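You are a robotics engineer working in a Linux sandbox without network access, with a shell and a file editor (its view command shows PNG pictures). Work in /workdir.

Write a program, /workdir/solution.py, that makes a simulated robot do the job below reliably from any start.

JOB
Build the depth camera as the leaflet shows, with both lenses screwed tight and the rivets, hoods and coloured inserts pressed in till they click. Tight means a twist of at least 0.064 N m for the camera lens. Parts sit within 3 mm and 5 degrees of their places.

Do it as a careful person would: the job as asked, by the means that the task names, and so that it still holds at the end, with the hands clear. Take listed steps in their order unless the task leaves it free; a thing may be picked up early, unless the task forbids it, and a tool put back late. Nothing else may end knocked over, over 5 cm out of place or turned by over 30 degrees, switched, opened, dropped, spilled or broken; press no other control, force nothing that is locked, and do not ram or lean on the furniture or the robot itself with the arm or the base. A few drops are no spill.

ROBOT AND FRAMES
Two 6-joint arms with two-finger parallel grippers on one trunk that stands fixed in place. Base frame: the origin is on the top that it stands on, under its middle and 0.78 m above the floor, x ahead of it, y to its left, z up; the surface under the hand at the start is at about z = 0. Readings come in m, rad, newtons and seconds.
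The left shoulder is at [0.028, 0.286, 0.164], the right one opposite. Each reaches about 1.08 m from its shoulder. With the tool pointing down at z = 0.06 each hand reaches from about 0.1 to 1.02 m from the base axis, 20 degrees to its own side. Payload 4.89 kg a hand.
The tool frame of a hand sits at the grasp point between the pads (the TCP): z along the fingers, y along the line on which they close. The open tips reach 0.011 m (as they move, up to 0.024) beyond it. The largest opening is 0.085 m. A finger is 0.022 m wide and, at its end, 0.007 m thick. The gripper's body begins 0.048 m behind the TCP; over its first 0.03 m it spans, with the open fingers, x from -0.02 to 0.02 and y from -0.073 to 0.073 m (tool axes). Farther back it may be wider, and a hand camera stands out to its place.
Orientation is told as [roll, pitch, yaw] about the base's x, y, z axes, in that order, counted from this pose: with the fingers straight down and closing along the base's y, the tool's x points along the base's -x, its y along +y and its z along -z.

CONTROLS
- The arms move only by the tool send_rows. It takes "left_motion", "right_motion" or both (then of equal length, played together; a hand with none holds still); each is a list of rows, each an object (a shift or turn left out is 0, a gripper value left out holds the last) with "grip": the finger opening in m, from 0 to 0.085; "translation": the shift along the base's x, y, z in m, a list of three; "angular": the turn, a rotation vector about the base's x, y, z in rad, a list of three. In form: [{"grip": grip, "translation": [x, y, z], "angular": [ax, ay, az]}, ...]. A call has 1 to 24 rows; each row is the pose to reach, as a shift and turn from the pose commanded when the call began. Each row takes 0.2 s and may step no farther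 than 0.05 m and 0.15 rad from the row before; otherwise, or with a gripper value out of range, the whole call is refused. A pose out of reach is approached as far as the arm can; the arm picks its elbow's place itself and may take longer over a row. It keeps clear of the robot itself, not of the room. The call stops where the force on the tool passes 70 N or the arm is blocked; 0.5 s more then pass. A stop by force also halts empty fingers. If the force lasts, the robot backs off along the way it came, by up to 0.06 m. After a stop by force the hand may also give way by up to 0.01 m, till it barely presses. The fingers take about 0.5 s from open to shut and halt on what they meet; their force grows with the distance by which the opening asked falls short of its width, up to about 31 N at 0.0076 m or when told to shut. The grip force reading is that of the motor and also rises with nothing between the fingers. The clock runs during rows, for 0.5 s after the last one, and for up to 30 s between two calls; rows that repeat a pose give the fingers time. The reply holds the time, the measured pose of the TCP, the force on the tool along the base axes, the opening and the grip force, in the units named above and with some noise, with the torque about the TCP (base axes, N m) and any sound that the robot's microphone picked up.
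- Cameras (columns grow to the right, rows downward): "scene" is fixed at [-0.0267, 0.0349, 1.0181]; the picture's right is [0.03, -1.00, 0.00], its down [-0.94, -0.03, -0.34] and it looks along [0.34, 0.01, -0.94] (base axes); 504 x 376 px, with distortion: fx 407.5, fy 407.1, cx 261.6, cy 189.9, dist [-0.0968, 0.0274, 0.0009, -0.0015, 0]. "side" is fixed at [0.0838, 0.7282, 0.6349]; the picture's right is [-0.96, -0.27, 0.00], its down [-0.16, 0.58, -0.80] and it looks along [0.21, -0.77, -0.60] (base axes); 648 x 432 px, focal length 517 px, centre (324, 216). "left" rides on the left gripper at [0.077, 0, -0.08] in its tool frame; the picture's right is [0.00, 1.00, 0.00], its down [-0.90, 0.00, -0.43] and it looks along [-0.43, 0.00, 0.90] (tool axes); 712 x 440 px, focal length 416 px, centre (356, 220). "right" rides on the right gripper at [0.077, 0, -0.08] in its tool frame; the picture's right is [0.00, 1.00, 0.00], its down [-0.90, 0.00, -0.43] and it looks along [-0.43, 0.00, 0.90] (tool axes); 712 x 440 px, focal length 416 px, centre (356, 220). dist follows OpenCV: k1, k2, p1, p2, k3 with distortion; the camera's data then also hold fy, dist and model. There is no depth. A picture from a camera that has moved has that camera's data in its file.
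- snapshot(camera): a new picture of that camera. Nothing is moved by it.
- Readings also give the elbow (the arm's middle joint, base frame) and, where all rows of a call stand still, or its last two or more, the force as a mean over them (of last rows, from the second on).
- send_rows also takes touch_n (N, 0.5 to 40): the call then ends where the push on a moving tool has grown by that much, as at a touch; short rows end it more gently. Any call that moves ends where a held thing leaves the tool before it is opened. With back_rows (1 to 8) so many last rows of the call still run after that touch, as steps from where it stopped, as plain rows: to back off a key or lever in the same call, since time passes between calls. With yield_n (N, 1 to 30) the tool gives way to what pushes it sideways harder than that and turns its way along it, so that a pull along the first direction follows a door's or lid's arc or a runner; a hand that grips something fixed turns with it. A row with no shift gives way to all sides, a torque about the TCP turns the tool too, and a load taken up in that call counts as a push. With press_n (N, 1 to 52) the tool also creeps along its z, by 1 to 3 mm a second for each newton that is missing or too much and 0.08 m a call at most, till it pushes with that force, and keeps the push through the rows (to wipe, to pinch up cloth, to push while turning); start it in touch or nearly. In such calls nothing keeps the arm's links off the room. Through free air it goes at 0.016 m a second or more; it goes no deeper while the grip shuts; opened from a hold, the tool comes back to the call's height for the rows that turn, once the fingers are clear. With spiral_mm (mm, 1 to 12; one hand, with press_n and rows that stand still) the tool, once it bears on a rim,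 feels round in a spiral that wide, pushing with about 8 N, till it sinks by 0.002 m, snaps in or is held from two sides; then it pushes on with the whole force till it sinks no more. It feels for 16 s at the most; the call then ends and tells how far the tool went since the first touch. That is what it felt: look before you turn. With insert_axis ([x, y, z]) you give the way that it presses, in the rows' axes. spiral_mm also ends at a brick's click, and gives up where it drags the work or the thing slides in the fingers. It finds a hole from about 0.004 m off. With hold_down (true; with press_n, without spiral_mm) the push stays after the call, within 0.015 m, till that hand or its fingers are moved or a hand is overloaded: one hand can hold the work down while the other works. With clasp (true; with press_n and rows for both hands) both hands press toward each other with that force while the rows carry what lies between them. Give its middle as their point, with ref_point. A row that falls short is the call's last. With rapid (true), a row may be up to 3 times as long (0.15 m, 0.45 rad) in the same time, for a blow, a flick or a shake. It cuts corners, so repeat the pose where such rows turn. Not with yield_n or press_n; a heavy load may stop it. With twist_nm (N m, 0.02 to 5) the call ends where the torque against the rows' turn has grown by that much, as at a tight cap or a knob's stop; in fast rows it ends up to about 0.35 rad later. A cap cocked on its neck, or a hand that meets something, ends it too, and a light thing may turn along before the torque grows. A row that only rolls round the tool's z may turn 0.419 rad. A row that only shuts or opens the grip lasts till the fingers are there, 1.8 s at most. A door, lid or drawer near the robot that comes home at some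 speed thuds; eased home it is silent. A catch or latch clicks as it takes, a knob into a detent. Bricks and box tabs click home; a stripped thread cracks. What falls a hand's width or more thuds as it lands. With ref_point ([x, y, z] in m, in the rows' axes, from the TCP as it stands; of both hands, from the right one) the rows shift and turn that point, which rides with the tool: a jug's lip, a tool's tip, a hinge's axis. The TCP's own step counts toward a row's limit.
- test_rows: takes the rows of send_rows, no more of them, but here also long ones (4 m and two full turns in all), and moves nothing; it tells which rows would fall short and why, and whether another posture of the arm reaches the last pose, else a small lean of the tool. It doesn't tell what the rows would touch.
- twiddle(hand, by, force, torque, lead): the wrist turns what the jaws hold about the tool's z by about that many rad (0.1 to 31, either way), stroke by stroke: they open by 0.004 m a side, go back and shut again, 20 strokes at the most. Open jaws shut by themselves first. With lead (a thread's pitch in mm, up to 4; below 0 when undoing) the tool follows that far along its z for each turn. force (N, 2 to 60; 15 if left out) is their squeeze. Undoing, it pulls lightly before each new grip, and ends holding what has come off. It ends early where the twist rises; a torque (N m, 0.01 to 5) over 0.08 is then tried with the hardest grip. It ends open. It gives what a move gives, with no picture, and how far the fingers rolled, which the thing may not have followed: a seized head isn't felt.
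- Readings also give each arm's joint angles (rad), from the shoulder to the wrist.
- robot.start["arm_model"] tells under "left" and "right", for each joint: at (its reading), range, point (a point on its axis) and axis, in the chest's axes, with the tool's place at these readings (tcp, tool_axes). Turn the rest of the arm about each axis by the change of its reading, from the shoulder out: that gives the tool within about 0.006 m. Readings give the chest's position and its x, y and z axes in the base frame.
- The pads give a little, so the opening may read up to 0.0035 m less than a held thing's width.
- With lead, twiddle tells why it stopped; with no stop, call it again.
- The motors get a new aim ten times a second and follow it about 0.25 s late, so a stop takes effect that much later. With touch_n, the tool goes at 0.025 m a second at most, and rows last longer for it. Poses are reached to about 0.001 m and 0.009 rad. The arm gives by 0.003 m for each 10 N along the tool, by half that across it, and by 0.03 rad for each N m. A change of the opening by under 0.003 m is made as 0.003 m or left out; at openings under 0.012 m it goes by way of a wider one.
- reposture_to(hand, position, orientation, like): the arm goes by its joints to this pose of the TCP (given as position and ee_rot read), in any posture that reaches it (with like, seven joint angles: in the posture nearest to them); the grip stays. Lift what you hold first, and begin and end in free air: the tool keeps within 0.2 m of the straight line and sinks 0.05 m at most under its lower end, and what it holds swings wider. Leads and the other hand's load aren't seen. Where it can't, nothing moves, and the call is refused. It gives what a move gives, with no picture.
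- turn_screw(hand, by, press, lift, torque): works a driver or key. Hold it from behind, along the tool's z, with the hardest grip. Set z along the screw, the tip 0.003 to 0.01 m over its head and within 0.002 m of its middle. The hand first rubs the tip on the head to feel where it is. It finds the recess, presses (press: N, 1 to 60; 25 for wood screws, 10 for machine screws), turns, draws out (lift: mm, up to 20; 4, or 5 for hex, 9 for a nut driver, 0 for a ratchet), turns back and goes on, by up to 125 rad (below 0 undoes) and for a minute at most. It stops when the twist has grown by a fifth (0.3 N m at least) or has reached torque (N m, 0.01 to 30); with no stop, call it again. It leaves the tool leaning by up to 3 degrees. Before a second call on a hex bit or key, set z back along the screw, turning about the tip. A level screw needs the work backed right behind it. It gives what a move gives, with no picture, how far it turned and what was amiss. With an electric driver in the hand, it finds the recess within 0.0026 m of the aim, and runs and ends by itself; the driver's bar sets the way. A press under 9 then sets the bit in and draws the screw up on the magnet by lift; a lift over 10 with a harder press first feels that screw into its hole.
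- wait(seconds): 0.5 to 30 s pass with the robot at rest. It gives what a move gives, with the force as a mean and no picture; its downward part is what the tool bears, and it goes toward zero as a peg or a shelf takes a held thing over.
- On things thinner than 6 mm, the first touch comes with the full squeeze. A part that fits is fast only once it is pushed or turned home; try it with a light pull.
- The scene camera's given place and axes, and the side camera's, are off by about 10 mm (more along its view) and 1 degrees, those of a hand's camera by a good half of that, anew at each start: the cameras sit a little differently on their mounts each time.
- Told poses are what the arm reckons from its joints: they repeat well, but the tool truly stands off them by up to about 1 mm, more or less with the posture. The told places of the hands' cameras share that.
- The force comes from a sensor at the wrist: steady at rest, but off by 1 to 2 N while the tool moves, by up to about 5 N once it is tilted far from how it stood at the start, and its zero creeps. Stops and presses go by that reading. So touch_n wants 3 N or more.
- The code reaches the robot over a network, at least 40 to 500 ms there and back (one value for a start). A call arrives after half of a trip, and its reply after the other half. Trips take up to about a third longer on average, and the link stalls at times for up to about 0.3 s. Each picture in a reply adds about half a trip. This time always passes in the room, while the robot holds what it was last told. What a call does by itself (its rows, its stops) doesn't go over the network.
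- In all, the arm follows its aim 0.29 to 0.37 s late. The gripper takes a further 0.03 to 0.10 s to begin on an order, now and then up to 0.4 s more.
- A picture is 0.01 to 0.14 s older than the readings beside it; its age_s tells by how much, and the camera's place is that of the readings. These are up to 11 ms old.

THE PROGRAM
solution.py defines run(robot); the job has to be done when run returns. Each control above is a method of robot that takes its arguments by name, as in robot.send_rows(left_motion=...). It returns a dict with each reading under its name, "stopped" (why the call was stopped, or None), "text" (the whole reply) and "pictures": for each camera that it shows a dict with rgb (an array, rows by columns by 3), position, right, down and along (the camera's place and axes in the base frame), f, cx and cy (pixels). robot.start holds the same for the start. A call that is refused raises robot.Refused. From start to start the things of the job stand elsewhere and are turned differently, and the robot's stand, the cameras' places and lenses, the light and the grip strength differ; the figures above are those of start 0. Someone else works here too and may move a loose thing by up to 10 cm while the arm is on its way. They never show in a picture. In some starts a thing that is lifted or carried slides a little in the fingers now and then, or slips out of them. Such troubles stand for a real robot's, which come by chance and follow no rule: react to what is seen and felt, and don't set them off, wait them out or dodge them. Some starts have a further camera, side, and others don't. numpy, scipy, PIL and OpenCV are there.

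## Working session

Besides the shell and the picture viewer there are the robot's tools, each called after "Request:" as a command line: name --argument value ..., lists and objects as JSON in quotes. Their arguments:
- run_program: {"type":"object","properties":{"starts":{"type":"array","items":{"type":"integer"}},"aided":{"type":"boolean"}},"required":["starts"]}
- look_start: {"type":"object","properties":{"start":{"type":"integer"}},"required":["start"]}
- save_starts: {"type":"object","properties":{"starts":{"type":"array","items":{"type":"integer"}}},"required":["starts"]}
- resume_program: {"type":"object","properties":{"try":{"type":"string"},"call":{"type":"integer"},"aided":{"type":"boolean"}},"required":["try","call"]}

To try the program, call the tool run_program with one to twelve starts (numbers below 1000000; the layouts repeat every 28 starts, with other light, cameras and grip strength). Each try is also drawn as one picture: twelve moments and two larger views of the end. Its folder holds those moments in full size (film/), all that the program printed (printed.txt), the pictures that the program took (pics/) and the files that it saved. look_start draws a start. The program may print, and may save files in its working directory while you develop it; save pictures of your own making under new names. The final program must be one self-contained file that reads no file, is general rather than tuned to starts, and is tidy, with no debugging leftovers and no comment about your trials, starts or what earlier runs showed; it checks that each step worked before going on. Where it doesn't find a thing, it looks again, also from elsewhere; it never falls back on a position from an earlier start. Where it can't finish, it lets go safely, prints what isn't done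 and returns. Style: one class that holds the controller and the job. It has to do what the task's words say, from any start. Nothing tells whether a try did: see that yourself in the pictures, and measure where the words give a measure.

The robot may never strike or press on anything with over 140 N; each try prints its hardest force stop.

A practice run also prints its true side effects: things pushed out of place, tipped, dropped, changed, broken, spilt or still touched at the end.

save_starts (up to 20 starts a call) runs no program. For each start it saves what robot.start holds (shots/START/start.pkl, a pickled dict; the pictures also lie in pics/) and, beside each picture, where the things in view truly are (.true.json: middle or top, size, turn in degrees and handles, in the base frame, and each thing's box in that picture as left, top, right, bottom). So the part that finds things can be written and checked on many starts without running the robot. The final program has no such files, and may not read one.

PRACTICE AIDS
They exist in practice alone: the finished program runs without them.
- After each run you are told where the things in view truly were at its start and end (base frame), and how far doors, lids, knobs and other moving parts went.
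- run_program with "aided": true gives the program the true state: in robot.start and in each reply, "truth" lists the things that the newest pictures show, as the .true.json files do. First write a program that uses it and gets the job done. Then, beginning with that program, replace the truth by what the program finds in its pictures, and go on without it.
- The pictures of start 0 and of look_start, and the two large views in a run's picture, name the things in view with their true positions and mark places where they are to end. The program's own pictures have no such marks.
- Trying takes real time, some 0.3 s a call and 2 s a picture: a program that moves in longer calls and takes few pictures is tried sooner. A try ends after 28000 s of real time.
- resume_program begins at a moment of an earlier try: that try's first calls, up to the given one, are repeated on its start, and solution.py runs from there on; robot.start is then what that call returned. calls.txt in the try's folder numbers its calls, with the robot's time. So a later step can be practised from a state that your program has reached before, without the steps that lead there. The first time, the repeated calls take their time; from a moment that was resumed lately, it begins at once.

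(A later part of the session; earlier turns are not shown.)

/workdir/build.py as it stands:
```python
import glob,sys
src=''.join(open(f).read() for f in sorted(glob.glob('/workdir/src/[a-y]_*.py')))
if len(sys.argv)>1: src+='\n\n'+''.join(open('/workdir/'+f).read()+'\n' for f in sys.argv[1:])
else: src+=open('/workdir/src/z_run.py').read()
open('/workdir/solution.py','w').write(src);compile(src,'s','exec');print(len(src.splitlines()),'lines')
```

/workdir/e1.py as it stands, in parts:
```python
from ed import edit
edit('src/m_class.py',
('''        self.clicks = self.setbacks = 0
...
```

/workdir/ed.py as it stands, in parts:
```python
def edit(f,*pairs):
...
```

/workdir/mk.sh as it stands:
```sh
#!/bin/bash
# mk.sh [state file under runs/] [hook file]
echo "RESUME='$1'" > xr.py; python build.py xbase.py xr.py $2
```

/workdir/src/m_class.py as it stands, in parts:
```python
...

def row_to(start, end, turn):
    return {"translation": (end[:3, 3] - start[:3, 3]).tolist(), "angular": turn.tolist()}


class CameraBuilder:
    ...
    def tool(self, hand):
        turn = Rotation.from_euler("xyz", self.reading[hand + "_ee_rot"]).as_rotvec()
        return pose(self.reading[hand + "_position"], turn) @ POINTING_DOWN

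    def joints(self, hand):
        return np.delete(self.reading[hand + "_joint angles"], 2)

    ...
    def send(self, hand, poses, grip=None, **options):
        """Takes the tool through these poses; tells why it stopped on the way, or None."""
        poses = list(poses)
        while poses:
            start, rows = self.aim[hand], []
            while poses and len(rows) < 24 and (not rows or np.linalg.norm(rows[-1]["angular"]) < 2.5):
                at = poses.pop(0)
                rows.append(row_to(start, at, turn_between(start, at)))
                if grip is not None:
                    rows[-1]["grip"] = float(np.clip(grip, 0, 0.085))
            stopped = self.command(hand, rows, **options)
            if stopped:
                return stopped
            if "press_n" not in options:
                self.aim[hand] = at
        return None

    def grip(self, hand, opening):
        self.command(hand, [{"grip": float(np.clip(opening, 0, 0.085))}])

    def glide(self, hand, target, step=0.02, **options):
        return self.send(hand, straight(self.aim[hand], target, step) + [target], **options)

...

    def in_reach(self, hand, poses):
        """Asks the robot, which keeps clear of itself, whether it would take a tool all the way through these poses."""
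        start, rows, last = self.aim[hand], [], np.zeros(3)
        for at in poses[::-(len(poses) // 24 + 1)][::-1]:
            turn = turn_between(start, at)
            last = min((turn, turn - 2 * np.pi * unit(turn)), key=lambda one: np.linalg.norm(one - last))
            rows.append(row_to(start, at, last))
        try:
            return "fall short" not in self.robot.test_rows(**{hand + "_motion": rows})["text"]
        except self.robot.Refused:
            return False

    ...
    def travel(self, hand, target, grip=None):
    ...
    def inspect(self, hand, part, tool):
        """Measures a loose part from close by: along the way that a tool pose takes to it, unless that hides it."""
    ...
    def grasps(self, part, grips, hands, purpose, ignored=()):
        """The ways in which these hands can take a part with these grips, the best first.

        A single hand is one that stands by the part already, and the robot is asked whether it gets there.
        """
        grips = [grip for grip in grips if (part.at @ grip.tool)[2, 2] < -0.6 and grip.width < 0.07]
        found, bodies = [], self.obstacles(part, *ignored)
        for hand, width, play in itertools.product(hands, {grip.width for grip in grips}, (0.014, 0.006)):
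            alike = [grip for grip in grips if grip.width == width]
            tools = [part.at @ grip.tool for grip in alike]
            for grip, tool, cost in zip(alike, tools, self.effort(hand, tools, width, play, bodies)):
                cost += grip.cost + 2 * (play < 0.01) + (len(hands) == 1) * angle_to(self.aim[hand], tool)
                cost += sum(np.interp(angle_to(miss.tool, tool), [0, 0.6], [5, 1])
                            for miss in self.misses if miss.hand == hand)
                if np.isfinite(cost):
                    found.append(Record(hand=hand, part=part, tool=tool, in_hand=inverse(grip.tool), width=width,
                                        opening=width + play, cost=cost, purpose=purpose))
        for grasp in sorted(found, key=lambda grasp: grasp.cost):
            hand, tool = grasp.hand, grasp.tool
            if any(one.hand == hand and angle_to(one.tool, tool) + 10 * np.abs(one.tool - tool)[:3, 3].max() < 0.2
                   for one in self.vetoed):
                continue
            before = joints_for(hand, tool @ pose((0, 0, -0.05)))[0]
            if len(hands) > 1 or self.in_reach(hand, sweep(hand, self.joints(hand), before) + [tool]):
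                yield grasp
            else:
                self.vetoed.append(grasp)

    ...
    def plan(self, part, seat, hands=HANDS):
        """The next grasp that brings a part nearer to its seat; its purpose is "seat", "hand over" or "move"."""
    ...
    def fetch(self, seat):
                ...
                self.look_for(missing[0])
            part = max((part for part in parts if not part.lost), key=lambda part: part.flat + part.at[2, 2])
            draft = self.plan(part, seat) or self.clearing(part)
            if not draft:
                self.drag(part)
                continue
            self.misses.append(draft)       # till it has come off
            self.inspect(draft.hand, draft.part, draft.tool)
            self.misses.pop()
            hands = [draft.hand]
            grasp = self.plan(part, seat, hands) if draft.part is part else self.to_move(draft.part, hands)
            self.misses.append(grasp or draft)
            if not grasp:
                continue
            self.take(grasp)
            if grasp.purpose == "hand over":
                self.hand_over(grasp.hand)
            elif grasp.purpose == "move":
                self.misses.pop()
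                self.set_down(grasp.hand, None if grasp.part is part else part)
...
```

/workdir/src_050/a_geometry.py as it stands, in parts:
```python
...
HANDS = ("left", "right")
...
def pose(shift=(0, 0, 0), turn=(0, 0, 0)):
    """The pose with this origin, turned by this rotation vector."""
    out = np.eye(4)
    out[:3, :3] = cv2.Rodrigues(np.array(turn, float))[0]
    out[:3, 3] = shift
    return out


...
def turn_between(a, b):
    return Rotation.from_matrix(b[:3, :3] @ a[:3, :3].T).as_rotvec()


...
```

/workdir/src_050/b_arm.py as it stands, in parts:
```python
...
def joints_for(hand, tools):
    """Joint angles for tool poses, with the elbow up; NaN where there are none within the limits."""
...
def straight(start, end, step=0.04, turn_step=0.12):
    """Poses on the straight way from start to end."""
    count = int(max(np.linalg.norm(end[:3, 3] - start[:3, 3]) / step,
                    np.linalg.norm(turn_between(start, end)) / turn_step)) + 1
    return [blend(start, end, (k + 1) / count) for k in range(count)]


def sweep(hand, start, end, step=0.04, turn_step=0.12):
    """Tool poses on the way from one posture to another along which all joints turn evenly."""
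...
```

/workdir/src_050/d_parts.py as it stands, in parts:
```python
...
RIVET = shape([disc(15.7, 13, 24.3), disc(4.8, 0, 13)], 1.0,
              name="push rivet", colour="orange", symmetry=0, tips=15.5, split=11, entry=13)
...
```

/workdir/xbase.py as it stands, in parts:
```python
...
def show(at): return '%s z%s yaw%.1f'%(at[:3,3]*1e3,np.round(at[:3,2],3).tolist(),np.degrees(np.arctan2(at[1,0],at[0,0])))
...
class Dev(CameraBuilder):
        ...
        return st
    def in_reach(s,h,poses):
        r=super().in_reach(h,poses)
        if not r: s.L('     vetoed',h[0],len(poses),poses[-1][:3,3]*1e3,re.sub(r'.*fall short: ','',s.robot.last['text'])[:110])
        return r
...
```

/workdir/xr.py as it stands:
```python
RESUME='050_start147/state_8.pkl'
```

```bash
cd /workdir && cat > xh.py <<'E'
def hook(b):
    b.robot.n=483
    b.aim={h:b.tool(h) for h in HANDS}
    b.vetoed=[]
    p=[p for p in b.parts if p.model is RIVET and not p.seat][0];p.at=pose((0.17,0.4,0.1));p.lost=True
    b.seats=b.seats[:9]
E
./mk.sh 050_start147/state_8.pkl xh.py; cat lg.sh; grep -v vetoed runs/050_start147/log.txt | sed -n '/checkpoint 8/,$p' | head -60 | cut -c1-200
```

```text
2212 lines
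#!/bin/bash
# lg.sh run [from step] [to step]
sed -n "/checkpoint ${2:-0}\$/,/checkpoint ${3:-99}\$/p" runs/$1/log.txt | sed -e "s/{'touch_n': \([0-9]*\)}/t\1/; s/'insert_axis': \[0, 0, -1\]//; s/ tilt 0\/0//; s/  */ /g; s/'//g" | cut -c1-150
443 624 == checkpoint 8
453 635   inspect l push rivet flat share 0.80 moved [ 0.1 -0.5  0.7] err[ 0.2 -0.5  0.5] tilt 180/180
453 635   take hand over l cost 0.3 lean 0.55 open 5/19
459 645   hand over
481 682      DROP r [363.1 200.5 180.3] rows 23 stopped in row 10 (rig since grip 11.0 thud
481 682 !! SETBACK 8 the push rivet is not in the fingers
484 686   look for push rivet
540 797   found [168.7 428.8  24.5] z[-0.0, 0.0, -1.0] yaw-0.0 err[-1.3 -0.2 -0.6] tilt 180/180 lost []
552 816   inspect l push rivet flat share 0.70 moved [1.2 0.3 1.1] err[-0.1  0.   0.5] tilt 180/180
552 816   take hand over l cost 0.6 lean 0.80 open 5/19
556 822      cmd l {'touch_n': 6} [187.9 428.7  47.7] F [2.2 0.8 2.1] Mz 0.13 out of reach 
556 822 !! SETBACK 8 the fingers do not get to the push rivet
570 840   inspect l push rivet flat share 0.72 moved [ 0.1  0.2 -0.1] err[0.1 0.2 0.3] tilt 180/180
570 840   take hand over l cost 1.9 lean 0.55 open 5/19
573 845      cmd l {'touch_n': 7} [184.5 429.8  55.5] F [1.3 0.6 1.8] Mz 0.07 out of reach 
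573 845 !! SETBACK 8 the fingers do not get to the push rivet
587 869   inspect r push rivet flat share 0.76 moved [-0.8  0.3 -0.3] err[-0.7  0.6  0.1] tilt 180/180
600 889   inspect l push rivet flat share 0.70 moved [ 0.8 -0.5  0.4] err[0.1 0.1 0.4] tilt 180/180
600 889   take hand over l cost 4.8 lean 0.80 open 5/19
604 895      cmd l {'touch_n': 6} [189.7 434.6  49.4] F [2.2 1.1 1.7] Mz 0.12 out of reach 
604 895 !! SETBACK 8 the fingers do not get to the push rivet
615 910   inspect l push rivet flat share 0.72 moved [ 0.2  0.4 -0.2] err[0.2 0.5 0.2] tilt 180/180
615 910   take hand over l cost 6.1 lean 0.80 open 5/19
618 915      cmd l {'touch_n': 7} [190.1 435.1  49.2] F [2.2 1.1 2.4] Mz 0.13 out of reach 
618 915 !! SETBACK 8 the fingers do not get to the push rivet
632 938   inspect r push rivet flat share 0.78 moved [-0.7 -0.1 -0. ] err[-0.5  0.4  0.2] tilt 180/180
646 962   inspect l push rivet flat share 0.71 moved [ 0.8 -0.3 -0.1] err[0.3 0.1 0.1] tilt 180/180
646 962   take hand over l cost 10.0 lean 0.80 open 5/19
650 968      cmd l {'touch_n': 6} [187.4 428.8  45.9] F [2.  0.6 1.8] Mz 0.11 out of reach 
650 968 !! SETBACK 8 the fingers do not get to the push rivet
```

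Request:
resume_program --try "050_start147" --call 483 --aided true

```text
start 147: the program ran to its end; ended at 918 s after 157 calls; force stops 0; side effects: none; picture: runs/052_start147/film.png
truly, at the start (base frame, m): camera back middle [0.252, 0.052, 0.027], turned 77.0 degrees; circuit board middle [0.432, 0.202, 0.018], turned -90.0 degrees; image sensor middle [0.269, 0.309, 0.015], turned 103.0 degrees; image sensor middle [0.333, 0.1, 0.015], turned -50.0 degrees; dot projector middle [0.336, 0.027, 0.015], turned -37.0 degrees; heat sink middle [0.298, 0.265, 0.015], turned -175.0 degrees; camera cover middle [0.432, -0.043, 0.023], turned -90.0 degrees; push rivet middle [0.34, 0.185, 0.019], turned 132.0 degrees; camera lens middle [0.204, 0.231, 0.015], turned -176.0 degrees; lens hood middle [0.309, 0.215, 0.023], turned 83.0 degrees; push rivet middle [0.179, -0.071, 0.008], turned 135.0 degrees; camera lens middle [0.227, -0.203, 0.021], turned -78.0 degrees; lens hood middle [0.343, -0.235, 0.023], turned -64.0 degrees; projector window middle [0.373, 0.403, 0.014], turned 148.0 degrees; status lens middle [0.464, -0.176, 0.012], turned 80.0 degrees; camera leaflet middle [0.575, 0.275, 0.133], turned -90.0 degrees
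truly, at the end (base frame, m): camera back middle [0.252, 0.056, 0.027], turned 90.0 degrees; image sensor middle [0.251, 0.004, 0.039], turned 0.0 degrees; image sensor middle [0.252, 0.108, 0.039], turned 0.0 degrees; camera cover middle [0.252, 0.056, 0.041], turned 90.0 degrees; push rivet middle [0.17, 0.429, 0.013], turned -176.0 degrees; camera lens middle [0.204, 0.231, 0.015], turned -176.0 degrees; lens hood middle [0.309, 0.215, 0.023], turned 83.0 degrees; push rivet middle [0.252, -0.03, 0.053], turned -13.0 degrees; camera lens middle [0.227, -0.203, 0.021], turned -78.0 degrees; lens hood middle [0.343, -0.235, 0.023], turned -64.0 degrees; projector window middle [0.373, 0.403, 0.014], turned 148.0 degrees; status lens middle [0.464, -0.176, 0.012], turned 80.0 degrees
Setback: the fingers do not get to the push rivet
Setback: the fingers do not get to the push rivet
Setback: the fingers do not get to the push rivet
Setback: the fingers do not get to the push rivet
Setback: the fingers do not get to the push rivet
Setback: the fingers do not get to the push rivet
Not done: push rivet
cpu 14 MB 184
```

```bash
cd /workdir && cat runs/052_start147/log.txt | cut -c1-190 | head -80
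```

```text
483 684 == checkpoint 8
483 684   look for push rivet
502 715   found [169.5 429.2  24.9] z[-0.0, 0.0, -1.0] yaw0.0 err[-0.5  0.2 -0.2] tilt 180/180 lost []
512 727   inspect l push rivet flat share 0.72 moved [ 0.3 -0.1  0.2] err[-0.2  0.1 -0. ] tilt 180/180
513 727   take hand over l cost -0.5 lean 0.80 open 5/19
517 734      cmd l {'touch_n': 6} [187.9 429.2  46.9] F [2.5 1.3 2. ] Mz 0.17 out of reach 
517 734 !! SETBACK 8 the fingers do not get to the push rivet
531 751   inspect l push rivet flat share 0.73 moved [0.5 0.3 0.7] err[0.3 0.4 0.6] tilt 180/180
532 751   take hand over l cost 0.9 lean 0.55 open 5/19
535 756      cmd l {'touch_n': 7} [184.7 429.4  55. ] F [1.4 0.5 1. ] Mz 0.07 out of reach 
535 756 !! SETBACK 8 the fingers do not get to the push rivet
549 775   inspect l push rivet flat share 0.73 moved [-0.3 -0.1  0.1] err[0.  0.3 0.7] tilt 180/180
550 775   take hand over l cost 3.8 lean 0.80 open 5/19
554 782      cmd l {'touch_n': 6} [189.9 434.6  50.6] F [2.3 0.8 2.7] Mz 0.08 out of reach 
554 782 !! SETBACK 8 the fingers do not get to the push rivet
567 802   inspect r push rivet flat share 0.78 moved [-0.6  0.2 -0.8] err[-0.5  0.5 -0. ] tilt 180/180
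578 823   inspect l push rivet flat share 0.73 moved [1.2 0.4 0.4] err[0.7 0.8 0.3] tilt 180/180
579 823   take hand over l cost 5.1 lean 0.80 open 5/19
583 830      cmd l {'touch_n': 6} [189.8 435.2  49. ] F [2.  1.2 2. ] Mz 0.12 out of reach 
583 830 !! SETBACK 8 the fingers do not get to the push rivet
591 844      vetoed r 23 [156.2 349.4  80.5] row 23 (row 23: the arm would meet the robot's body; short by 0.005 m and 0.017 rad; no clear posture reaches 
592 844      vetoed r 29 [156.2 349.4  80.5] row 14, 15 (row 14: the arm would meet the robot's body; short by 0.005 m and 0.017 rad; no clear posture reac
593 844      vetoed r 32 [156.2 349.4  80.5] row 15, 16 (row 15: the arm would meet the robot's body; short by 0.005 m and 0.017 rad; no clear posture reac
594 844      vetoed r 27 [156.2 349.4  80.5] row 14 (row 14: the arm would meet the robot's body; short by 0.005 m and 0.017 rad; no clear posture reaches 
595 844      vetoed r 29 [156.2 349.4  80.5] row 15 (row 15: the arm would meet the robot's body; short by 0.005 m and 0.017 rad; no clear posture reaches 
600 853      vetoed r 4 [242.4 411.3  52.3] row 1, 2, 3, 4 (row 1: the arm would meet the robot's body; short by 0.027 m and 0.0 rad; another posture of t
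601 853      vetoed r 3 [242.4 411.3  52.3] row 1, 2, 3 (row 1: the arm would meet the robot's body; short by 0.036 m and 0.017 rad; another posture of th
607 860   inspect r push rivet flat share 0.77 moved [-0.9 -0.  -0.1] err[-0.2  0.8  0.2] tilt 180/180
608 860   take hand over r cost 11.5 lean 0.55 open 5/19
612 874      cmd r {'touch_n': 7} [184.7 428.8  56.6] F [ 0.2 -0.4 -0.1] Mz 0.04 out of reach 
612 874 !! SETBACK 8 the fingers do not get to the push rivet
629 899   inspect l push rivet flat share 0.75 moved [ 0.2 -0.6 -0.1] err[-0.   0.3  0.1] tilt 180/180
630 899   take hand over l cost 9.0 lean 0.80 open 5/19
634 906      cmd l {'touch_n': 6} [188.  429.7  47. ] F [2.2 0.9 2.2] Mz 0.14 out of reach 
634 906 !! SETBACK 8 the fingers do not get to the push rivet
```

```bash
cd /workdir && cat src/b_arm.py; sed -n 1,167p src/d_parts.py
```

```text
# ---------------------------------------------------------------- the arms

SHOULDER = np.array([0.06, -0.42, 0.164])       # of the right arm; the left one is its mirror image
UPPER_ARM, FOREARM, WRIST_SIDE, WRIST_OUT, WRIST_TO_TCP = 0.425, 0.392, 0.134, 0.1, 0.242
JOINT_LOW = np.array([-2.9, -1.6, 0.2, -1.05, 0.3, -2.98])
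JOINT_HIGH = np.array([2.9, 1.9, 2.74, 4.65, 2.84, 2.98])
PARKED = np.array([0.8, -0.4, 1.0, 0.6, np.pi / 2, 0.1])
MIRROR = {"right": np.array([1.0, 1, 1]), "left": np.array([1.0, -1, 1])}
CAMERA_MOUNT = frame((0.077, 0, -0.08), np.array([0.0, 1, 0]), np.array([-0.43, 0, 0.9028]))
POINTING_DOWN = pose(turn=(0, np.pi, 0))
PAD_HALF_WIDTH = 0.011
GIVE = np.array([0.15, 0.15, 0.3]) * MM         # for each newton on a tool that points down
TRUNK = joined([solids([disc(104, 0, 45), box(190, 64, 45, 118, -18)], pose()),
                solids([disc(44, 0, 900)], pose((0.022, 0, 0.1), (0, -0.2, 0)))])


def tool_down(place, yaw=0.0, lean=0.0):
    """The tool at a place, pointing down; lean turns it about the line on which the fingers close."""
    return pose(place, yaw * UP) @ pose(turn=(0, lean, 0)) @ POINTING_DOWN


def tip_reach(opening):
    """How far the fingertips reach beyond the TCP."""
    return np.sqrt(0.0572 ** 2 - (opening / 2 - 0.0055) ** 2) - 0.0327


def joints_for(hand, tools):
    """Joint angles for tool poses, with the elbow up; NaN where there are none within the limits."""
    tools = np.reshape(tools, (-1, 4, 4))
    x, z, place = (tools[:, :3, k] * MIRROR[hand] for k in (0, 2, 3))
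    wrist = place - WRIST_TO_TCP * z - SHOULDER
    with np.errstate(invalid="ignore"):
        swing = np.arctan2(wrist[:, 1], wrist[:, 0]) - np.arcsin(WRIST_SIDE / np.hypot(wrist[:, 0], wrist[:, 1]))
        ahead = np.column_stack([np.cos(swing), np.sin(swing), 0 * swing])
        side = np.cross(UP, ahead)
        out = unit(np.cross(z, side))
        wrist = wrist - WRIST_OUT * out
        far, high = (wrist * ahead).sum(1), wrist[:, 2]
        elbow = np.arccos((far ** 2 + high ** 2 - UPPER_ARM ** 2 - FOREARM ** 2) / (2 * UPPER_ARM * FOREARM))
        lift = np.arctan2(far, high) - np.arctan2(FOREARM * np.sin(elbow), UPPER_ARM + FOREARM * np.cos(elbow))
        joints = np.column_stack([swing, lift, elbow, lift + elbow + np.arctan2(out[:, 2], (out * ahead).sum(1)),
                                  np.arccos((z * side).sum(1)),
                                  np.arctan2((x * np.cross(out, z)).sum(1), -(x * out).sum(1))])
        joints[~((joints > JOINT_LOW) & (joints < JOINT_HIGH)).all(1)] = np.nan
    return joints


def arm_links(hand, joints):
    """The tool poses at these joint angles, and the links as (start, end, radius, number of balls)."""
    swing, lift, elbow, nod, sway, roll = np.reshape(joints, (-1, 6)).T[..., None]
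    ahead = np.hstack([np.cos(swing), np.sin(swing), 0 * swing])
    side = np.cross(UP, ahead)
    out = np.cos(lift + elbow - nod) * ahead - np.sin(lift + elbow - nod) * UP
    z = np.sin(sway) * np.cross(side, out) + np.cos(sway) * side
    x = np.sin(roll) * np.cross(out, z) - np.cos(roll) * out
    shoulder = SHOULDER + 0 * side
    bend = shoulder + UPPER_ARM * (np.sin(lift) * ahead + np.cos(lift) * UP)
    wrist = bend + FOREARM * (np.sin(lift + elbow) * ahead + np.cos(lift + elbow) * UP)
    palm = wrist + WRIST_SIDE * side + WRIST_OUT * out
    links = [(shoulder - 0.15 * UP, shoulder + 0.02 * UP, 0.066, 5),
             (shoulder + 0.05 * side, shoulder + 0.158 * side, 0.06, 4),
             (shoulder + 0.138 * side, bend + 0.138 * side, 0.052, 12),
             (bend + 0.027 * side, bend + 0.147 * side, 0.056, 4),
             (bend + 0.007 * side, wrist + 0.007 * side, 0.04, 13),
             (wrist - 0.013 * side, wrist + 0.127 * side, 0.042, 5),
             (wrist + WRIST_SIDE * side, palm, 0.042, 4),
             (palm - 0.02 * z, palm + 0.11 * z, 0.042, 5)]
    flip = MIRROR[hand]
    tools = np.tile(np.eye(4), (len(z), 1, 1))
    tools[:, :3] = np.stack([x * flip, np.cross(z * flip, x * flip), z * flip, (palm + WRIST_TO_TCP * z) * flip], 2)
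    return tools, [(start * flip, end * flip, radius, count) for start, end, radius, count in links]


def gripper_balls(opening):
    """Balls (x, y, z, radius) in the tool's axes that fill out the gripper and its camera."""
    tip, half = tip_reach(opening) / MM, opening / 2 / MM
    finger = [(x, half + y, tip, 0) for x in (-11, -4, 4, 11) for y in (0, 7)]
    finger += [(x, half + 6, tip - back, 6) for x in (-5.5, 5.5) for back in (9, 20, 32)]
    finger += [(0, half + 14, tip - 53, 17), (0, 49 + half / 4, -63, 18), (0, 45 + half / 4, -82, 18), (0, 22, -74, 27)]
    body = [(0, 0, -112, 40), (80, 0, -98, 25), (52, 0, -116, 12), (-42, 0, -102, 27)]
    return np.array(finger + [(x, -y, z, r) for x, y, z, r in finger] + body) * MM


def gripper_solids(tool, opening):
    tip, half = tip_reach(opening) / MM, opening / 2 / MM
    pieces = [box(40, 84, -103, -48), disc(76, -260, -103), box(34, 36, -115, -82, 80), box(20, 40, -121, -83, -47)]
    for side in (-1, 1):
        pieces += [box(22, 7, tip - 38, tip, 0, side * (half + 3.5)),
                   box(16, 6, tip - 40, tip - 6, 0, side * (half + 10)),
                   box(34, 30, -60, tip - 40, 0, side * (half + 17)),
                   box(32, 36, -92, -40, 0, side * (49 + half / 4))]
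    return solids(pieces, tool)


def arm_solids(hand, joints, opening):
    tools, links = arm_links(hand, joints)
    rods = [solids([disc(2 * radius / MM, -20, np.linalg.norm(end - start) / MM + 20)],
                   frame(start[0], np.ones(3), (end - start)[0])) for start, end, radius, _ in links[:-1]]
    return joined([*rods, gripper_solids(tools[0], opening)])


def arm_balls(hand, joints, gripper):
    """The centres, radii and link numbers of balls that fill out the arm and its gripper."""
    tools, links = arm_links(hand, joints)
    centres = [start[:, None] + np.linspace(0, 1, count)[:, None] * (end - start)[:, None]
               for start, end, _, count in links]
    centres.append(gripper[:, :3] @ tools[:, :3, :3].transpose(0, 2, 1) + tools[:, None, :3, 3])
    counts = [link[3] for link in links]
    radii = np.concatenate([np.repeat([link[2] for link in links], counts), gripper[:, 3]])
    return np.concatenate(centres, 1), radii, np.repeat(np.arange(9), counts + [len(gripper)])


def ball_gaps(centres, radii, other_centres, other_radii):
    """The narrowest gap between two sets of balls, for each posture."""
    squares = ((centres ** 2).sum(-1)[..., None] + (other_centres ** 2).sum(-1)[..., None, :]
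               - 2 * centres @ np.swapaxes(other_centres, -1, -2))
    return (np.sqrt(np.maximum(squares, 0)) - radii[:, None] - other_radii).min((-1, -2))


def straight(start, end, step=0.04, turn_step=0.12):
    """Poses on the straight way from start to end."""
    count = int(max(np.linalg.norm(end[:3, 3] - start[:3, 3]) / step,
                    np.linalg.norm(turn_between(start, end)) / turn_step)) + 1
    return [blend(start, end, (k + 1) / count) for k in range(count)]


def sweep(hand, start, end, step=0.04, turn_step=0.12):
    """Tool poses on the way from one posture to another along which all joints turn evenly."""
    shares = np.linspace(0, 1, 41)
    tools = arm_links(hand, start + shares[:, None] * (end - start))[0]
    turns = (Rotation.from_matrix(tools[1:, :3, :3]) * Rotation.from_matrix(tools[:-1, :3, :3]).inv()).magnitude()
    effort = np.maximum(np.linalg.norm(np.diff(tools[:, :3, 3], axis=0), axis=1) / step, turns / turn_step)
    effort = np.concatenate([[0], np.cumsum(np.maximum(effort, np.abs(end - start).max() / 40 / 0.16) + 1e-9)])
    shares = np.interp(np.linspace(0, effort[-1], int(effort[-1]) + 2)[1:], effort, shares)
    return list(arm_links(hand, start + shares[:, None] * (end - start))[0])


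def aiming(tool, point, distance):
    """The tool shifted so that its camera looks at a point from this distance."""
    camera = tool @ CAMERA_MOUNT
    return shifted(tool, point - distance * camera[:3, 2] - camera[:3, 3])


# ---------------------------------------------------------------- the parts
# symmetry: in how many turns about its z axis a part looks the same (0: it is round).
# tips: how high above its origin the fingertips stay when they put it in.
# split: below this height one hand holds it when it is handed to the other.
# entry: how far above its seat it first meets the assembly.

def both_ends(make, x):
    return [make(-x), make(x)]


POSTS = shape([disc(13, 21, 42.3, -86), disc(10, 21, 42.3, 86),
               *both_ends(lambda x: disc(5.3, 42.5, 42.5, x), 86)], 0.7)
BACK = shape([box(199.4, 55.4, 0, 16.7), box(190, 45.8, 16.7, 21), *POSTS.pieces],
             name="camera back", colour="pale", symmetry=1, tips=4, entry=0)
SOCKET = box(26.8, 34.8, 2.6, 8, 16)        # of the heat sink; a board that lies flat is gripped by it
BOARD = shape([box(188, 44, 0, 2.6), *both_ends(lambda x: box(30.8, 30.8, 2.6, 8, x), 52),
               *both_ends(lambda x: box(24.8, 24.8, 8, 8, x), 52), disc(24.8, 2.6, 8, -16), disc(18.8, 8, 8, -16),
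               SOCKET, box(20.8, 28.8, 8, 8, 16), disc(14.8, 2.6, 2.6, -86), disc(11.8, 2.6, 2.6, 86)],
              name="circuit board", colour="green", symmetry=1, tips=-2.5, entry=22)
COVER = shape([box(200, 56, 0, 30), *both_ends(lambda x: disc(24, 30, 34, x), 52),
               *both_ends(lambda x: disc(16, 34, 34, x), 52), *both_ends(lambda x: disc(6, 30, 30, x), 86),
               disc(12, 30, 30, -16), disc(8, 30, 30, 16)],
              name="camera cover", colour="blue", symmetry=1, tips=12, entry=26)
SENSOR = shape([box(24, 24, 0.5, 18), box(12, 12, 18, 18)], 1.2,
               name="image sensor", colour="grey", symmetry=4, tips=8, split=7, entry=5)
PROJECTOR = shape([disc(18, 1, 18), disc(7.5, 18, 18)], 1.2,
                  name="dot projector", colour="yellow", symmetry=0, tips=8, split=7, entry=5)
SINK = shape([box(20, 28, 0, 17), *(box(1.6, 28, 17, 17, 3.067 * k) for k in range(-3, 4))], 1.6,
             name="heat sink", colour="grey", symmetry=2, tips=8, split=7, entry=5)
RIVET = shape([disc(15.7, 13, 24.3), disc(4.8, 0, 13)], 1.0,
              name="push rivet", colour="orange", symmetry=0, tips=15.5, split=11, entry=13)
WINDOW = shape([disc(17.5, 4, 15.3), disc(11.4, 0, 4)], 1.0,
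               name="projector window", colour="red", symmetry=0, tips=6.5, split=8.5, entry=4)
STATUS = shape([disc(12.6, 4, 15.3), disc(7.2, 0, 4)], 0.8,
               name="status lens", colour="green", symmetry=0, tips=6.5, split=8.5, entry=4)
LENS = shape([disc(27.6, 8, 30), disc(15.6, 0, 8), disc(21, 30, 30)], 1.4,
             name="camera lens", colour="grey", symmetry=0, tips=19, split=17, entry=8)
HOOD = shape([disc(36, 0, 34), disc(29, 34, 34), disc(29, 0, 0)],
             name="lens hood", colour="grey", symmetry=0, tips=18, split=16, entry=26)
LONG_PARTS = (BACK, BOARD, COVER)
SMALL_PARTS = (SENSOR, PROJECTOR, SINK, RIVET, WINDOW, STATUS, LENS, HOOD)
INSERTS = (RIVET, WINDOW, STATUS)

# The leaflet's steps: each part with its seat (x and z, in mm) in the axes of the camera back.
STEPS = [(BACK, 0, 0), (BOARD, 0, 21), (SENSOR, -52, 24), (SENSOR, 52, 24), (PROJECTOR, -16, 24), (SINK, 16, 24),
         (COVER, 0, 18), (RIVET, -86, 35), (RIVET, 86, 35), (WINDOW, -16, 44), (STATUS, 16, 44),
         (LENS, -52, 44), (LENS, 52, 44), (HOOD, -52, 48), (HOOD, 52, 48)]

MAT = shape([box(660, 260, 0, 6)], 6, colour="wood")
HOLDER = shape([box(120, 24, 0, 13)], 2, colour="pale")
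LEAFLET = shape([box(420, 0.6, 0, 302)], 6)
RISERS = both_ends(lambda x: box(10, 60, -8, 0, x), 57)
LEAFLET_LEAN = np.radians(30)
LEAFLET_TOP = 0.265
RISER_TOP = 0.014
SIDE_ROOM = 0.72              # to either side of the robot
TABLE_ROOM = (0.58, 0.29)     # to either side of the mat's middle, and beyond it
MAT_AREA = (0.41, 0.21)        # half the length and width of the area on and around the mat
TURN_STEP = 0.1               # rad in a row while a lens is screwed in
TIGHT = 0.1                   # N m: the 0.064 asked for, with room for friction and the sensor's noise


def middle_of(thing):
    """The middle of a part, or of a fit of one."""
    return apply(thing.at, thing.model.middle)


def bulk(model):
    """A few points on the edges of a part, and within the outline of a long one."""
    points = model.points[::len(model.points) // 60 + 1]
    return np.vstack([points, points * [1, 0.33, 1]]) if model in LONG_PARTS else points


def turns_of(model, count=24):
    """The turns about its own axis that leave a part looking the same."""
    count = model.symmetry or count
    return [pose(turn=UP * 2 * np.pi * k / count) for k in range(count)]


def rests_of(model):
    """The ways in which a part can rest, upright first: each as a list of turns from the upright pose."""
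    def spun(turn, span, count):
        return [pose(turn=UP * span * k / count) @ pose(turn=turn) for k in range(count)]

    if model.symmetry == 0:
        lying = spun((0, np.radians(92 if model in INSERTS else 90), 0), 2 * np.pi, 16)
        on_stub = [spun((0, np.radians(51), 0), 2 * np.pi, 16)] if model in (LENS, WINDOW, STATUS) else []
        return [[pose()], lying[:8]] + ([] if model is HOOD else [lying[8:], [pose(turn=(np.pi, 0, 0))], *on_stub])
    span, count = 2 * np.pi / model.symmetry, 24 // model.symmetry
    sides = [spun(side, 2 * np.pi, 16) for side in [(0, np.pi / 2, 0), (np.pi / 2, 0, 0)][:4 // model.symmetry]]
    return [spun((0, 0, 0), span, count), *sides, spun((np.pi, 0, 0), span, count)]


def righted(model, at, up):
    """A part turned the shortest way till this direction of its own points upward."""
    up = at[:3, :3] @ up
    return turned(at, apply(at, model.middle), unit(np.cross(up, UP)) * angle_between(up, UP))


def levelled(model, at):
    """The nearest pose in which a part rests on level ground."""
    up = at[2, :3]
    ups = [turns[0][2, :3] for turns in rests_of(model)]
    if model.symmetry == 0:
        ups = [-UP] + [np.array([*unit(up[:2]) * np.hypot(*one[:2]), one[2]]) for one in ups]
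    else:
        ups = [*np.eye(3), *-np.eye(3)]
    return righted(model, at, max(ups, key=lambda one: one @ up))


def grips_from_above(model, tips=None, span=3):
    """Grips with which a part can be put in: the tool in the part's axes, the width held, and a cost."""
    alongs = np.arange(-span, span + 1) * 0.012 if model in LONG_PARTS else (0,)
    holds = [(along, (tips or model.tips) * MM, model.size[1], 60 * abs(along)) for along in alongs]
    if model is BOARD:
        holds.append((SOCKET[0], 3.6 * MM, 2 * SOCKET[4], 4))
    turns = turns_of(model) if model.symmetry in (0, 4) else [pose(), pose(turn=UP * np.pi)]
    grips = []
    for turn, lean, (along, height, width, cost) in itertools.product(turns, (0, -0.2, 0.2, -0.4, 0.4), holds):
        tool = tool_down((np.sign(lean) * 0.005, 0, height), 0, lean)
        tool = tool @ pose((np.sign(lean) * PAD_HALF_WIDTH, 0, -tip_reach(width)))
        grips.append(Record(tool=pose((along, 0, 0)) @ turn @ tool, width=width, cost=8 * abs(lean) + cost))
    return grips


def grips_from_below(model):
    """Grips on the lower end of a part that leave its upper end free for the other hand."""
    grips = []
    for turn in turns_of(model) if model.symmetry == 0 else turns_of(SENSOR):
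        across = 1 if abs(turn[0, 0]) > 0.5 else 0
        width = max(2 * piece[3 + across] for piece in model.pieces if piece[2] - piece[5] < model.split * MM)
        for slant, side, depth in itertools.product((0.55, 0.8, 1.05, 1.3, np.pi / 2), (-1, 1), (0.35, 0.2)):
            radial = -depth * model.size[:2].min() * np.cos(2 * slant)
            tool = pose((side * radial, 0, model.split * MM), (0, side * slant, 0))
            tool = tool @ pose((side * PAD_HALF_WIDTH, 0, -tip_reach(width)))
            grips.append(Record(tool=turn @ tool, width=width, cost=8 * (0.35 - depth)))
    return grips


def grips_to_move(model, at):
    """Grips with which a part can be carried off as it lies at this pose."""
    if model in LONG_PARTS:
        return grips_from_above(model, span=7)
    centre, size = model.pieces[0][:3], 2 * model.pieces[0][3:6]
    up = UP.copy() if abs(at[2, 2]) > 0.5 else np.eye(3)[np.argmax(np.abs(at[2, :3]))]
    up *= np.sign(up @ at[2, :3])
    if model.symmetry == 0 and up[2]:
        closings = [(heading(angle), size[0], 0) for angle in np.arange(24) * np.pi / 12]
    elif model.symmetry == 0:
        up = unit(at[2, :3] * [1, 1, 0])
        closings = [(side * np.cross(up, UP), size[0], 0) for side in (-1, 1)]
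        closings += [(side * UP, model.size[2], 9 if model is RIVET else 3) for side in (-1, 1)]
    else:
        closings = [(side * axis, size @ axis, 0) for axis in np.eye(3) for side in (-1, 1) if axis @ up == 0]
    height = size[2] if up[2] else size[:2] @ np.abs(up[:2]) / np.abs(up[:2]).sum()
    grips = []
    leans = np.arange(-3, 4) * 0.3
    for (closing, width, cost), lean, aside, low in itertools.product(closings, leans, (0, -0.007, 0.007), (0.3, 0.42)):
        middle = centre + (model.middle - centre) @ closing * closing
        corner = np.array([aside + (lean and 0.0015 / np.tan(lean)), 0, (low - 0.5) * height])
        tool = tool_down(corner, 0, lean) @ pose((np.sign(lean) * PAD_HALF_WIDTH, 0, -tip_reach(width)))
        if aside == 0 or aside * lean <= 0 and abs(lean) < 0.5:
            grips.append(Record(tool=frame(middle, np.cross(closing, up), up) @ tool, width=width,
                                cost=cost + 4 * abs(lean) + 200 * abs(aside) + 8 * (low - 0.3)))
    return grips
```

```bash
cd /workdir && ls runs/052_start147; grep -n "" runs/052_start147/calls.txt | sed -n '510,520p' | cut -c1-600; wc -l runs/052_start147/calls.txt
```

```text
calls.txt
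film
film.png
log.txt
pics
printed.txt
solution.py
state_8.pkl
views.pkl
510:510 725.4 s test_rows
511:511 727.0 s send_rows
512:512 727.2 s snapshot
513:513 728.3 s test_rows
514:514 728.7 s test_rows
515:515 730.1 s send_rows
516:516 732.5 s send_rows
517:517 733.8 s send_rows
518:518 735.0 s send_rows
519:519 735.2 s test_rows
520:520 737.3 s send_rows
640 runs/052_start147/calls.txt
```

View /workdir/runs/052_start147/film.png

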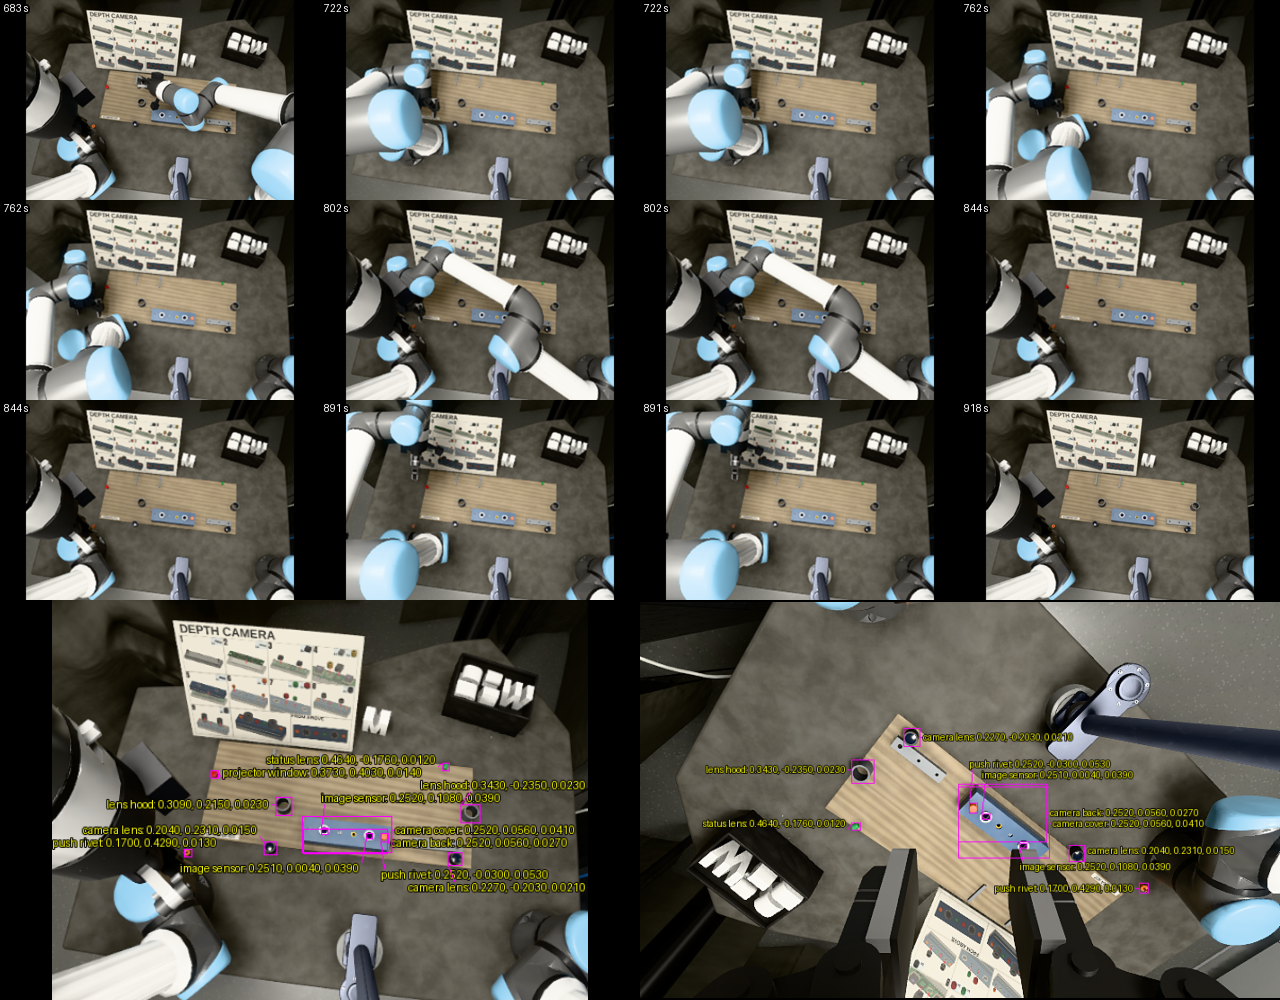

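```bash
cd /workdir && cat > xh.py <<'E'
def hook(b):
    b.robot.n=483
    b.aim={h:b.tool(h) for h in HANDS}
    b.vetoed=[]
    p=[p for p in b.parts if p.model is RIVET and not p.seat][0];p.at=pose((0.17,0.429,0.0249),(np.pi,0,0));p.lost=False;p.flat=True
    seat=b.seats[8]
    d=b.plan(p,seat);b.inspect(d.hand,d.part,d.tool)
    g=b.plan(p,seat,[d.hand]);h=g.hand
    print('plan test:',b.robot.last['text'][:300])
    print(show(g.tool))
    b.travel(h,g.tool@pose((0,0,-0.045)),g.opening)
    print(b.joints(h)*57.3, joints_for(h,g.tool)*57.3)
    print(b.in_reach(h,[g.tool]),b.robot.last['text'][:300])
    print(b.in_reach(h,straight(b.aim[h],g.tool,0.006)),b.robot.last['text'][:300])
    b.glide(h,g.tool@pose((0,0,-0.012)),0.006,touch_n=7);print(b.robot.last['text'][:500])
    print(b.in_reach(h,[g.tool]),b.robot.last['text'][:300])
    b.glide(h,g.tool,0.003,touch_n=6);print(b.robot.last['text'][:500])
    print(b.in_reach(h,[g.tool]),b.robot.last['text'][:300])
    b.glide(h,g.tool,0.003);print(b.robot.last['text'][:500])
    b.seats=b.seats[:8];b.park=lambda h:None
E
./mk.sh 050_start147/state_8.pkl xh.py
```

```text
2226 lines
```

Request:
resume_program --try "050_start147" --call 483 --aided true

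```text
start 147: the program ran to its end; ended at 710 s after 22 calls; force stops 0; side effects: none; picture: runs/053_start147/film.png
truly, at the start (base frame, m): camera back middle [0.252, 0.052, 0.027], turned 77.0 degrees; circuit board middle [0.432, 0.202, 0.018], turned -90.0 degrees; image sensor middle [0.269, 0.309, 0.015], turned 103.0 degrees; image sensor middle [0.333, 0.1, 0.015], turned -50.0 degrees; dot projector middle [0.336, 0.027, 0.015], turned -37.0 degrees; heat sink middle [0.298, 0.265, 0.015], turned -175.0 degrees; camera cover middle [0.432, -0.043, 0.023], turned -90.0 degrees; push rivet middle [0.34, 0.185, 0.019], turned 132.0 degrees; camera lens middle [0.204, 0.231, 0.015], turned -176.0 degrees; lens hood middle [0.309, 0.215, 0.023], turned 83.0 degrees; push rivet middle [0.179, -0.071, 0.008], turned 135.0 degrees; camera lens middle [0.227, -0.203, 0.021], turned -78.0 degrees; lens hood middle [0.343, -0.235, 0.023], turned -64.0 degrees; projector window middle [0.373, 0.403, 0.014], turned 148.0 degrees; status lens middle [0.464, -0.176, 0.012], turned 80.0 degrees; camera leaflet middle [0.575, 0.275, 0.133], turned -90.0 degrees
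truly, at the end (base frame, m): camera back middle [0.252, 0.056, 0.027], turned 90.0 degrees; image sensor middle [0.251, 0.004, 0.039], turned 0.0 degrees; image sensor middle [0.252, 0.108, 0.039], turned 0.0 degrees; camera cover middle [0.252, 0.056, 0.041], turned 90.0 degrees; push rivet middle [0.17, 0.429, 0.013], turned -176.0 degrees; camera lens middle [0.204, 0.231, 0.015], turned -176.0 degrees; lens hood middle [0.309, 0.215, 0.023], turned 83.0 degrees; push rivet middle [0.252, -0.03, 0.053], turned -13.0 degrees; camera lens middle [0.227, -0.203, 0.021], turned -78.0 degrees; lens hood middle [0.343, -0.235, 0.023], turned -64.0 degrees; projector window middle [0.373, 0.403, 0.014], turned 148.0 degrees; status lens middle [0.464, -0.176, 0.012], turned 80.0 degrees; camera kit board middle [0.342, 0.082, 0.01], turned -90.0 degrees; camera leaflet middle [0.575, 0.275, 0.133], turned -90.0 degrees
plan test: every row is in reach
[179.6 429.1  39.6] z[-0.717, -0.0, -0.697] yaw-180.0
[-25.9  -7.2 142.4  92.4 108.2 -18.9] [[-29.   -7.1 149.5 100.4 110.3 -21.1]]
False left hand would fall short: row 1 (row 1: the arm would meet the robot's body; short by 0.011 m and 0.0 rad; no clear posture reaches the last pose from here)
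False left hand would fall short: row 7, 8 (row 7: the arm would meet the robot's body; short by 0.006 m and 0.0 rad; no clear posture reaches the last pose from here)
t: 706.9
left_position: [0.1883, 0.4288, 0.0478]
left_ee_rot: [-0.002, 0.799, -0.004]
left_force: [1.9, 0.8, 2.4]
left_moment: [-0.02, -0.08, 0.13]
left_gripper_width: 0.0192
left_gripper_force: 0.0
left_joint angles: [-0.489, -0.127, 0.0, 2.576, 1.712, 1.915, -0.358]
left_elbow: [0.0159, 0.3879, 0.586]
right_position: [0.0723, -0.215, 0.6367]
right_ee_rot: [-0.004, -0.004, 0.698]
right_force: [1.2, 0.2, 0.1]
right_moment: [-0.02, 0.21, 0.03]
right_gripper_width: 0.01
right_gripper_force: 0.1
ri
False left hand would fall short: row 1 (row 1: the arm would meet the robot's body; short by 0.012 m and 0.0 rad; no clear posture reaches the last pose from here)
t: 708.4
left_position: [0.1877, 0.4297, 0.0472]
left_ee_rot: [-0.002, 0.799, -0.004]
left_force: [2.3, 1.2, 2.2]
left_moment: [-0.06, -0.03, 0.19]
left_gripper_width: 0.0192
left_gripper_force: 0.1
left_joint angles: [-0.492, -0.127, 0.0, 2.58, 1.717, 1.916, -0.361]
left_elbow: [0.0159, 0.3879, 0.586]
left hand out of reach, approached as far as the arm can: row 2 (row 2: the arm would meet the robot's body; short by 0.005 m and 0.0 rad)
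right_position: [0.0723, -0.215, 0.6367]
right_ee_rot: [-
False left hand would fall short: row 1 (row 1: the arm would meet the robot's body; short by 0.011 m and 0.0 rad; no clear posture reaches the last pose from here)
t: 709.8
left_position: [0.1877, 0.4297, 0.0472]
left_ee_rot: [-0.004, 0.799, -0.004]
left_force: [2.3, 1.3, 2.4]
left_moment: [-0.07, -0.05, 0.2]
left_gripper_width: 0.0192
left_gripper_force: 0.0
left_joint angles: [-0.492, -0.127, 0.0, 2.58, 1.716, 1.916, -0.361]
left_elbow: [0.0159, 0.3879, 0.586]
left hand out of reach, approached as far as the arm can: row 2 (row 2: the arm would meet the robot's body; short by 0.006 m and 0.0 rad)
right_position: [0.0723, -0.215, 0.6367]
right_ee_rot: [-0
The depth camera is built.
cpu 2 MB 146
```

```bash
cd /workdir && python - <<'E'
from ed import edit
edit('src/m_class.py',
('''    def in_reach(self, hand, poses):''','''    def in_reach(self, hand, poses, grip=None):'''),
('''            rows.append(row_to(start, at, last))
''','''            rows.append(row_to(start, at, last, grip))
'''),
('''def row_to(start, end, turn):
    return {"translation": (end[:3, 3] - start[:3, 3]).tolist(), "angular": turn.tolist()}
''','''def row_to(start, end, turn, grip):
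    row = {"translation": (end[:3, 3] - start[:3, 3]).tolist(), "angular": turn.tolist()}
    return row if grip is None else {**row, "grip": float(np.clip(grip, 0, 0.085))}
'''),
('''                rows.append(row_to(start, at, turn_between(start, at)))
                if grip is not None:
                    rows[-1]["grip"] = float(np.clip(grip, 0, 0.085))
''','''                rows.append(row_to(start, at, turn_between(start, at), grip))
'''),
('''self.in_reach(hand, sweep(hand, self.joints(hand), before) + [tool]):''','''self.in_reach(hand, sweep(hand, self.joints(hand), before) + [tool], grasp.opening):'''))
edit('xbase.py',('''    def in_reach(s,h,poses):
        r=super().in_reach(h,poses)''','''    def in_reach(s,h,poses,*a):
        r=super().in_reach(h,poses,*a)'''))
E
cat > xh.py <<'E'
def hook(b):
    b.robot.n=483
    b.aim={h:b.tool(h) for h in HANDS}
    b.vetoed=[]
    p=[p for p in b.parts if p.model is RIVET and not p.seat][0];p.at=pose((0.17,0.429,0.0249),(np.pi,0,0));p.lost=False;p.flat=True
    seat=b.seats[8]
    d=b.plan(p,seat);b.inspect(d.hand,d.part,d.tool)
    h=d.hand
    print(show(d.tool))
    way=sweep(h,b.joints(h),joints_for(h,d.tool@pose((0,0,-0.05)))[0])+[d.tool]
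    for gr in (None,0.019):
        print(gr,b.in_reach(h,way,gr),b.robot.last['text'][:200])
        print(gr,b.in_reach(h,[d.tool],gr),b.robot.last['text'][:200])
    b.grip(h,0.019)
    print(b.in_reach(h,way),b.robot.last['text'][:200])
    print(b.in_reach(h,[d.tool]),b.robot.last['text'][:200])
    b.seats=b.seats[:8];b.park=lambda h:None
E
./mk.sh 050_start147/state_8.pkl xh.py
```

```text
2222 lines
```

Request:
resume_program --try "050_start147" --call 483 --aided true

```text
start 147: the program ran to its end; ended at 705 s after 19 calls; force stops 0; side effects: none; picture: runs/054_start147/film.png
truly, at the start (base frame, m): camera back middle [0.252, 0.052, 0.027], turned 77.0 degrees; circuit board middle [0.432, 0.202, 0.018], turned -90.0 degrees; image sensor middle [0.269, 0.309, 0.015], turned 103.0 degrees; image sensor middle [0.333, 0.1, 0.015], turned -50.0 degrees; dot projector middle [0.336, 0.027, 0.015], turned -37.0 degrees; heat sink middle [0.298, 0.265, 0.015], turned -175.0 degrees; camera cover middle [0.432, -0.043, 0.023], turned -90.0 degrees; push rivet middle [0.34, 0.185, 0.019], turned 132.0 degrees; camera lens middle [0.204, 0.231, 0.015], turned -176.0 degrees; lens hood middle [0.309, 0.215, 0.023], turned 83.0 degrees; push rivet middle [0.179, -0.071, 0.008], turned 135.0 degrees; camera lens middle [0.227, -0.203, 0.021], turned -78.0 degrees; lens hood middle [0.343, -0.235, 0.023], turned -64.0 degrees; projector window middle [0.373, 0.403, 0.014], turned 148.0 degrees; status lens middle [0.464, -0.176, 0.012], turned 80.0 degrees; camera leaflet middle [0.575, 0.275, 0.133], turned -90.0 degrees
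truly, at the end (base frame, m): camera back middle [0.252, 0.056, 0.027], turned 90.0 degrees; image sensor middle [0.251, 0.004, 0.039], turned 0.0 degrees; image sensor middle [0.252, 0.108, 0.039], turned 0.0 degrees; camera cover middle [0.252, 0.056, 0.041], turned 90.0 degrees; push rivet middle [0.17, 0.429, 0.013], turned -176.0 degrees; camera lens middle [0.204, 0.231, 0.015], turned -176.0 degrees; lens hood middle [0.309, 0.215, 0.023], turned 83.0 degrees; push rivet middle [0.252, -0.03, 0.053], turned -13.0 degrees; camera lens middle [0.227, -0.203, 0.021], turned -78.0 degrees; lens hood middle [0.343, -0.235, 0.023], turned -64.0 degrees; projector window middle [0.373, 0.403, 0.014], turned 148.0 degrees; status lens middle [0.464, -0.176, 0.012], turned 80.0 degrees; camera kit board middle [0.342, 0.082, 0.01], turned -90.0 degrees; camera leaflet middle [0.575, 0.275, 0.133], turned -90.0 degrees
[179.7 429.   38.8] z[-0.717, -0.0, -0.697] yaw180.0
None True every row is in reach
None True every row is in reach
0.019 True every row is in reach
0.019 True every row is in reach
False left hand would fall short: row 2 (row 2: the arm would meet the robot's body; short by 0.011 m and 0.0 rad; no clear posture reaches the last pose from here)
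False left hand would fall short: row 1 (row 1: the arm would meet the robot's body; short by 0.007 m and 0.0 rad; no clear posture reaches the last pose from here)
The depth camera is built.
cpu 1 MB 144
```

```bash
cd /workdir && python - <<'E'
from ed import edit
edit('src/m_class.py',
('''    def in_reach(self, hand, poses, grip=None):''','''    def in_reach(self, hand, poses):'''),
('''            rows.append(row_to(start, at, last, grip))
''','''            rows.append(row_to(start, at, last))
'''),
('''def row_to(start, end, turn, grip):''','''def row_to(start, end, turn, grip=None):'''),
(''' + [tool], grasp.opening):''',''' + [tool]):'''),
('''            self.misses.pop()
            hands = [draft.hand]
''','''            self.misses.pop()
            self.grip(draft.hand, draft.opening)        # the robot judges its reach by the fingers as they stand
            hands = [draft.hand]
'''))
E
cat > xh.py <<'E'
def hook(b):
    b.robot.n=483
    b.aim={h:b.tool(h) for h in HANDS}
    b.vetoed=[]
    p=[p for p in b.parts if p.model is RIVET and not p.seat][0];p.at=pose((0.17,0.429,0.0249),(np.pi,0,0));p.lost=False;p.flat=True
    b.seats=b.seats[:9]
E
./mk.sh 050_start147/state_8.pkl xh.py
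```

```text
2212 lines
```

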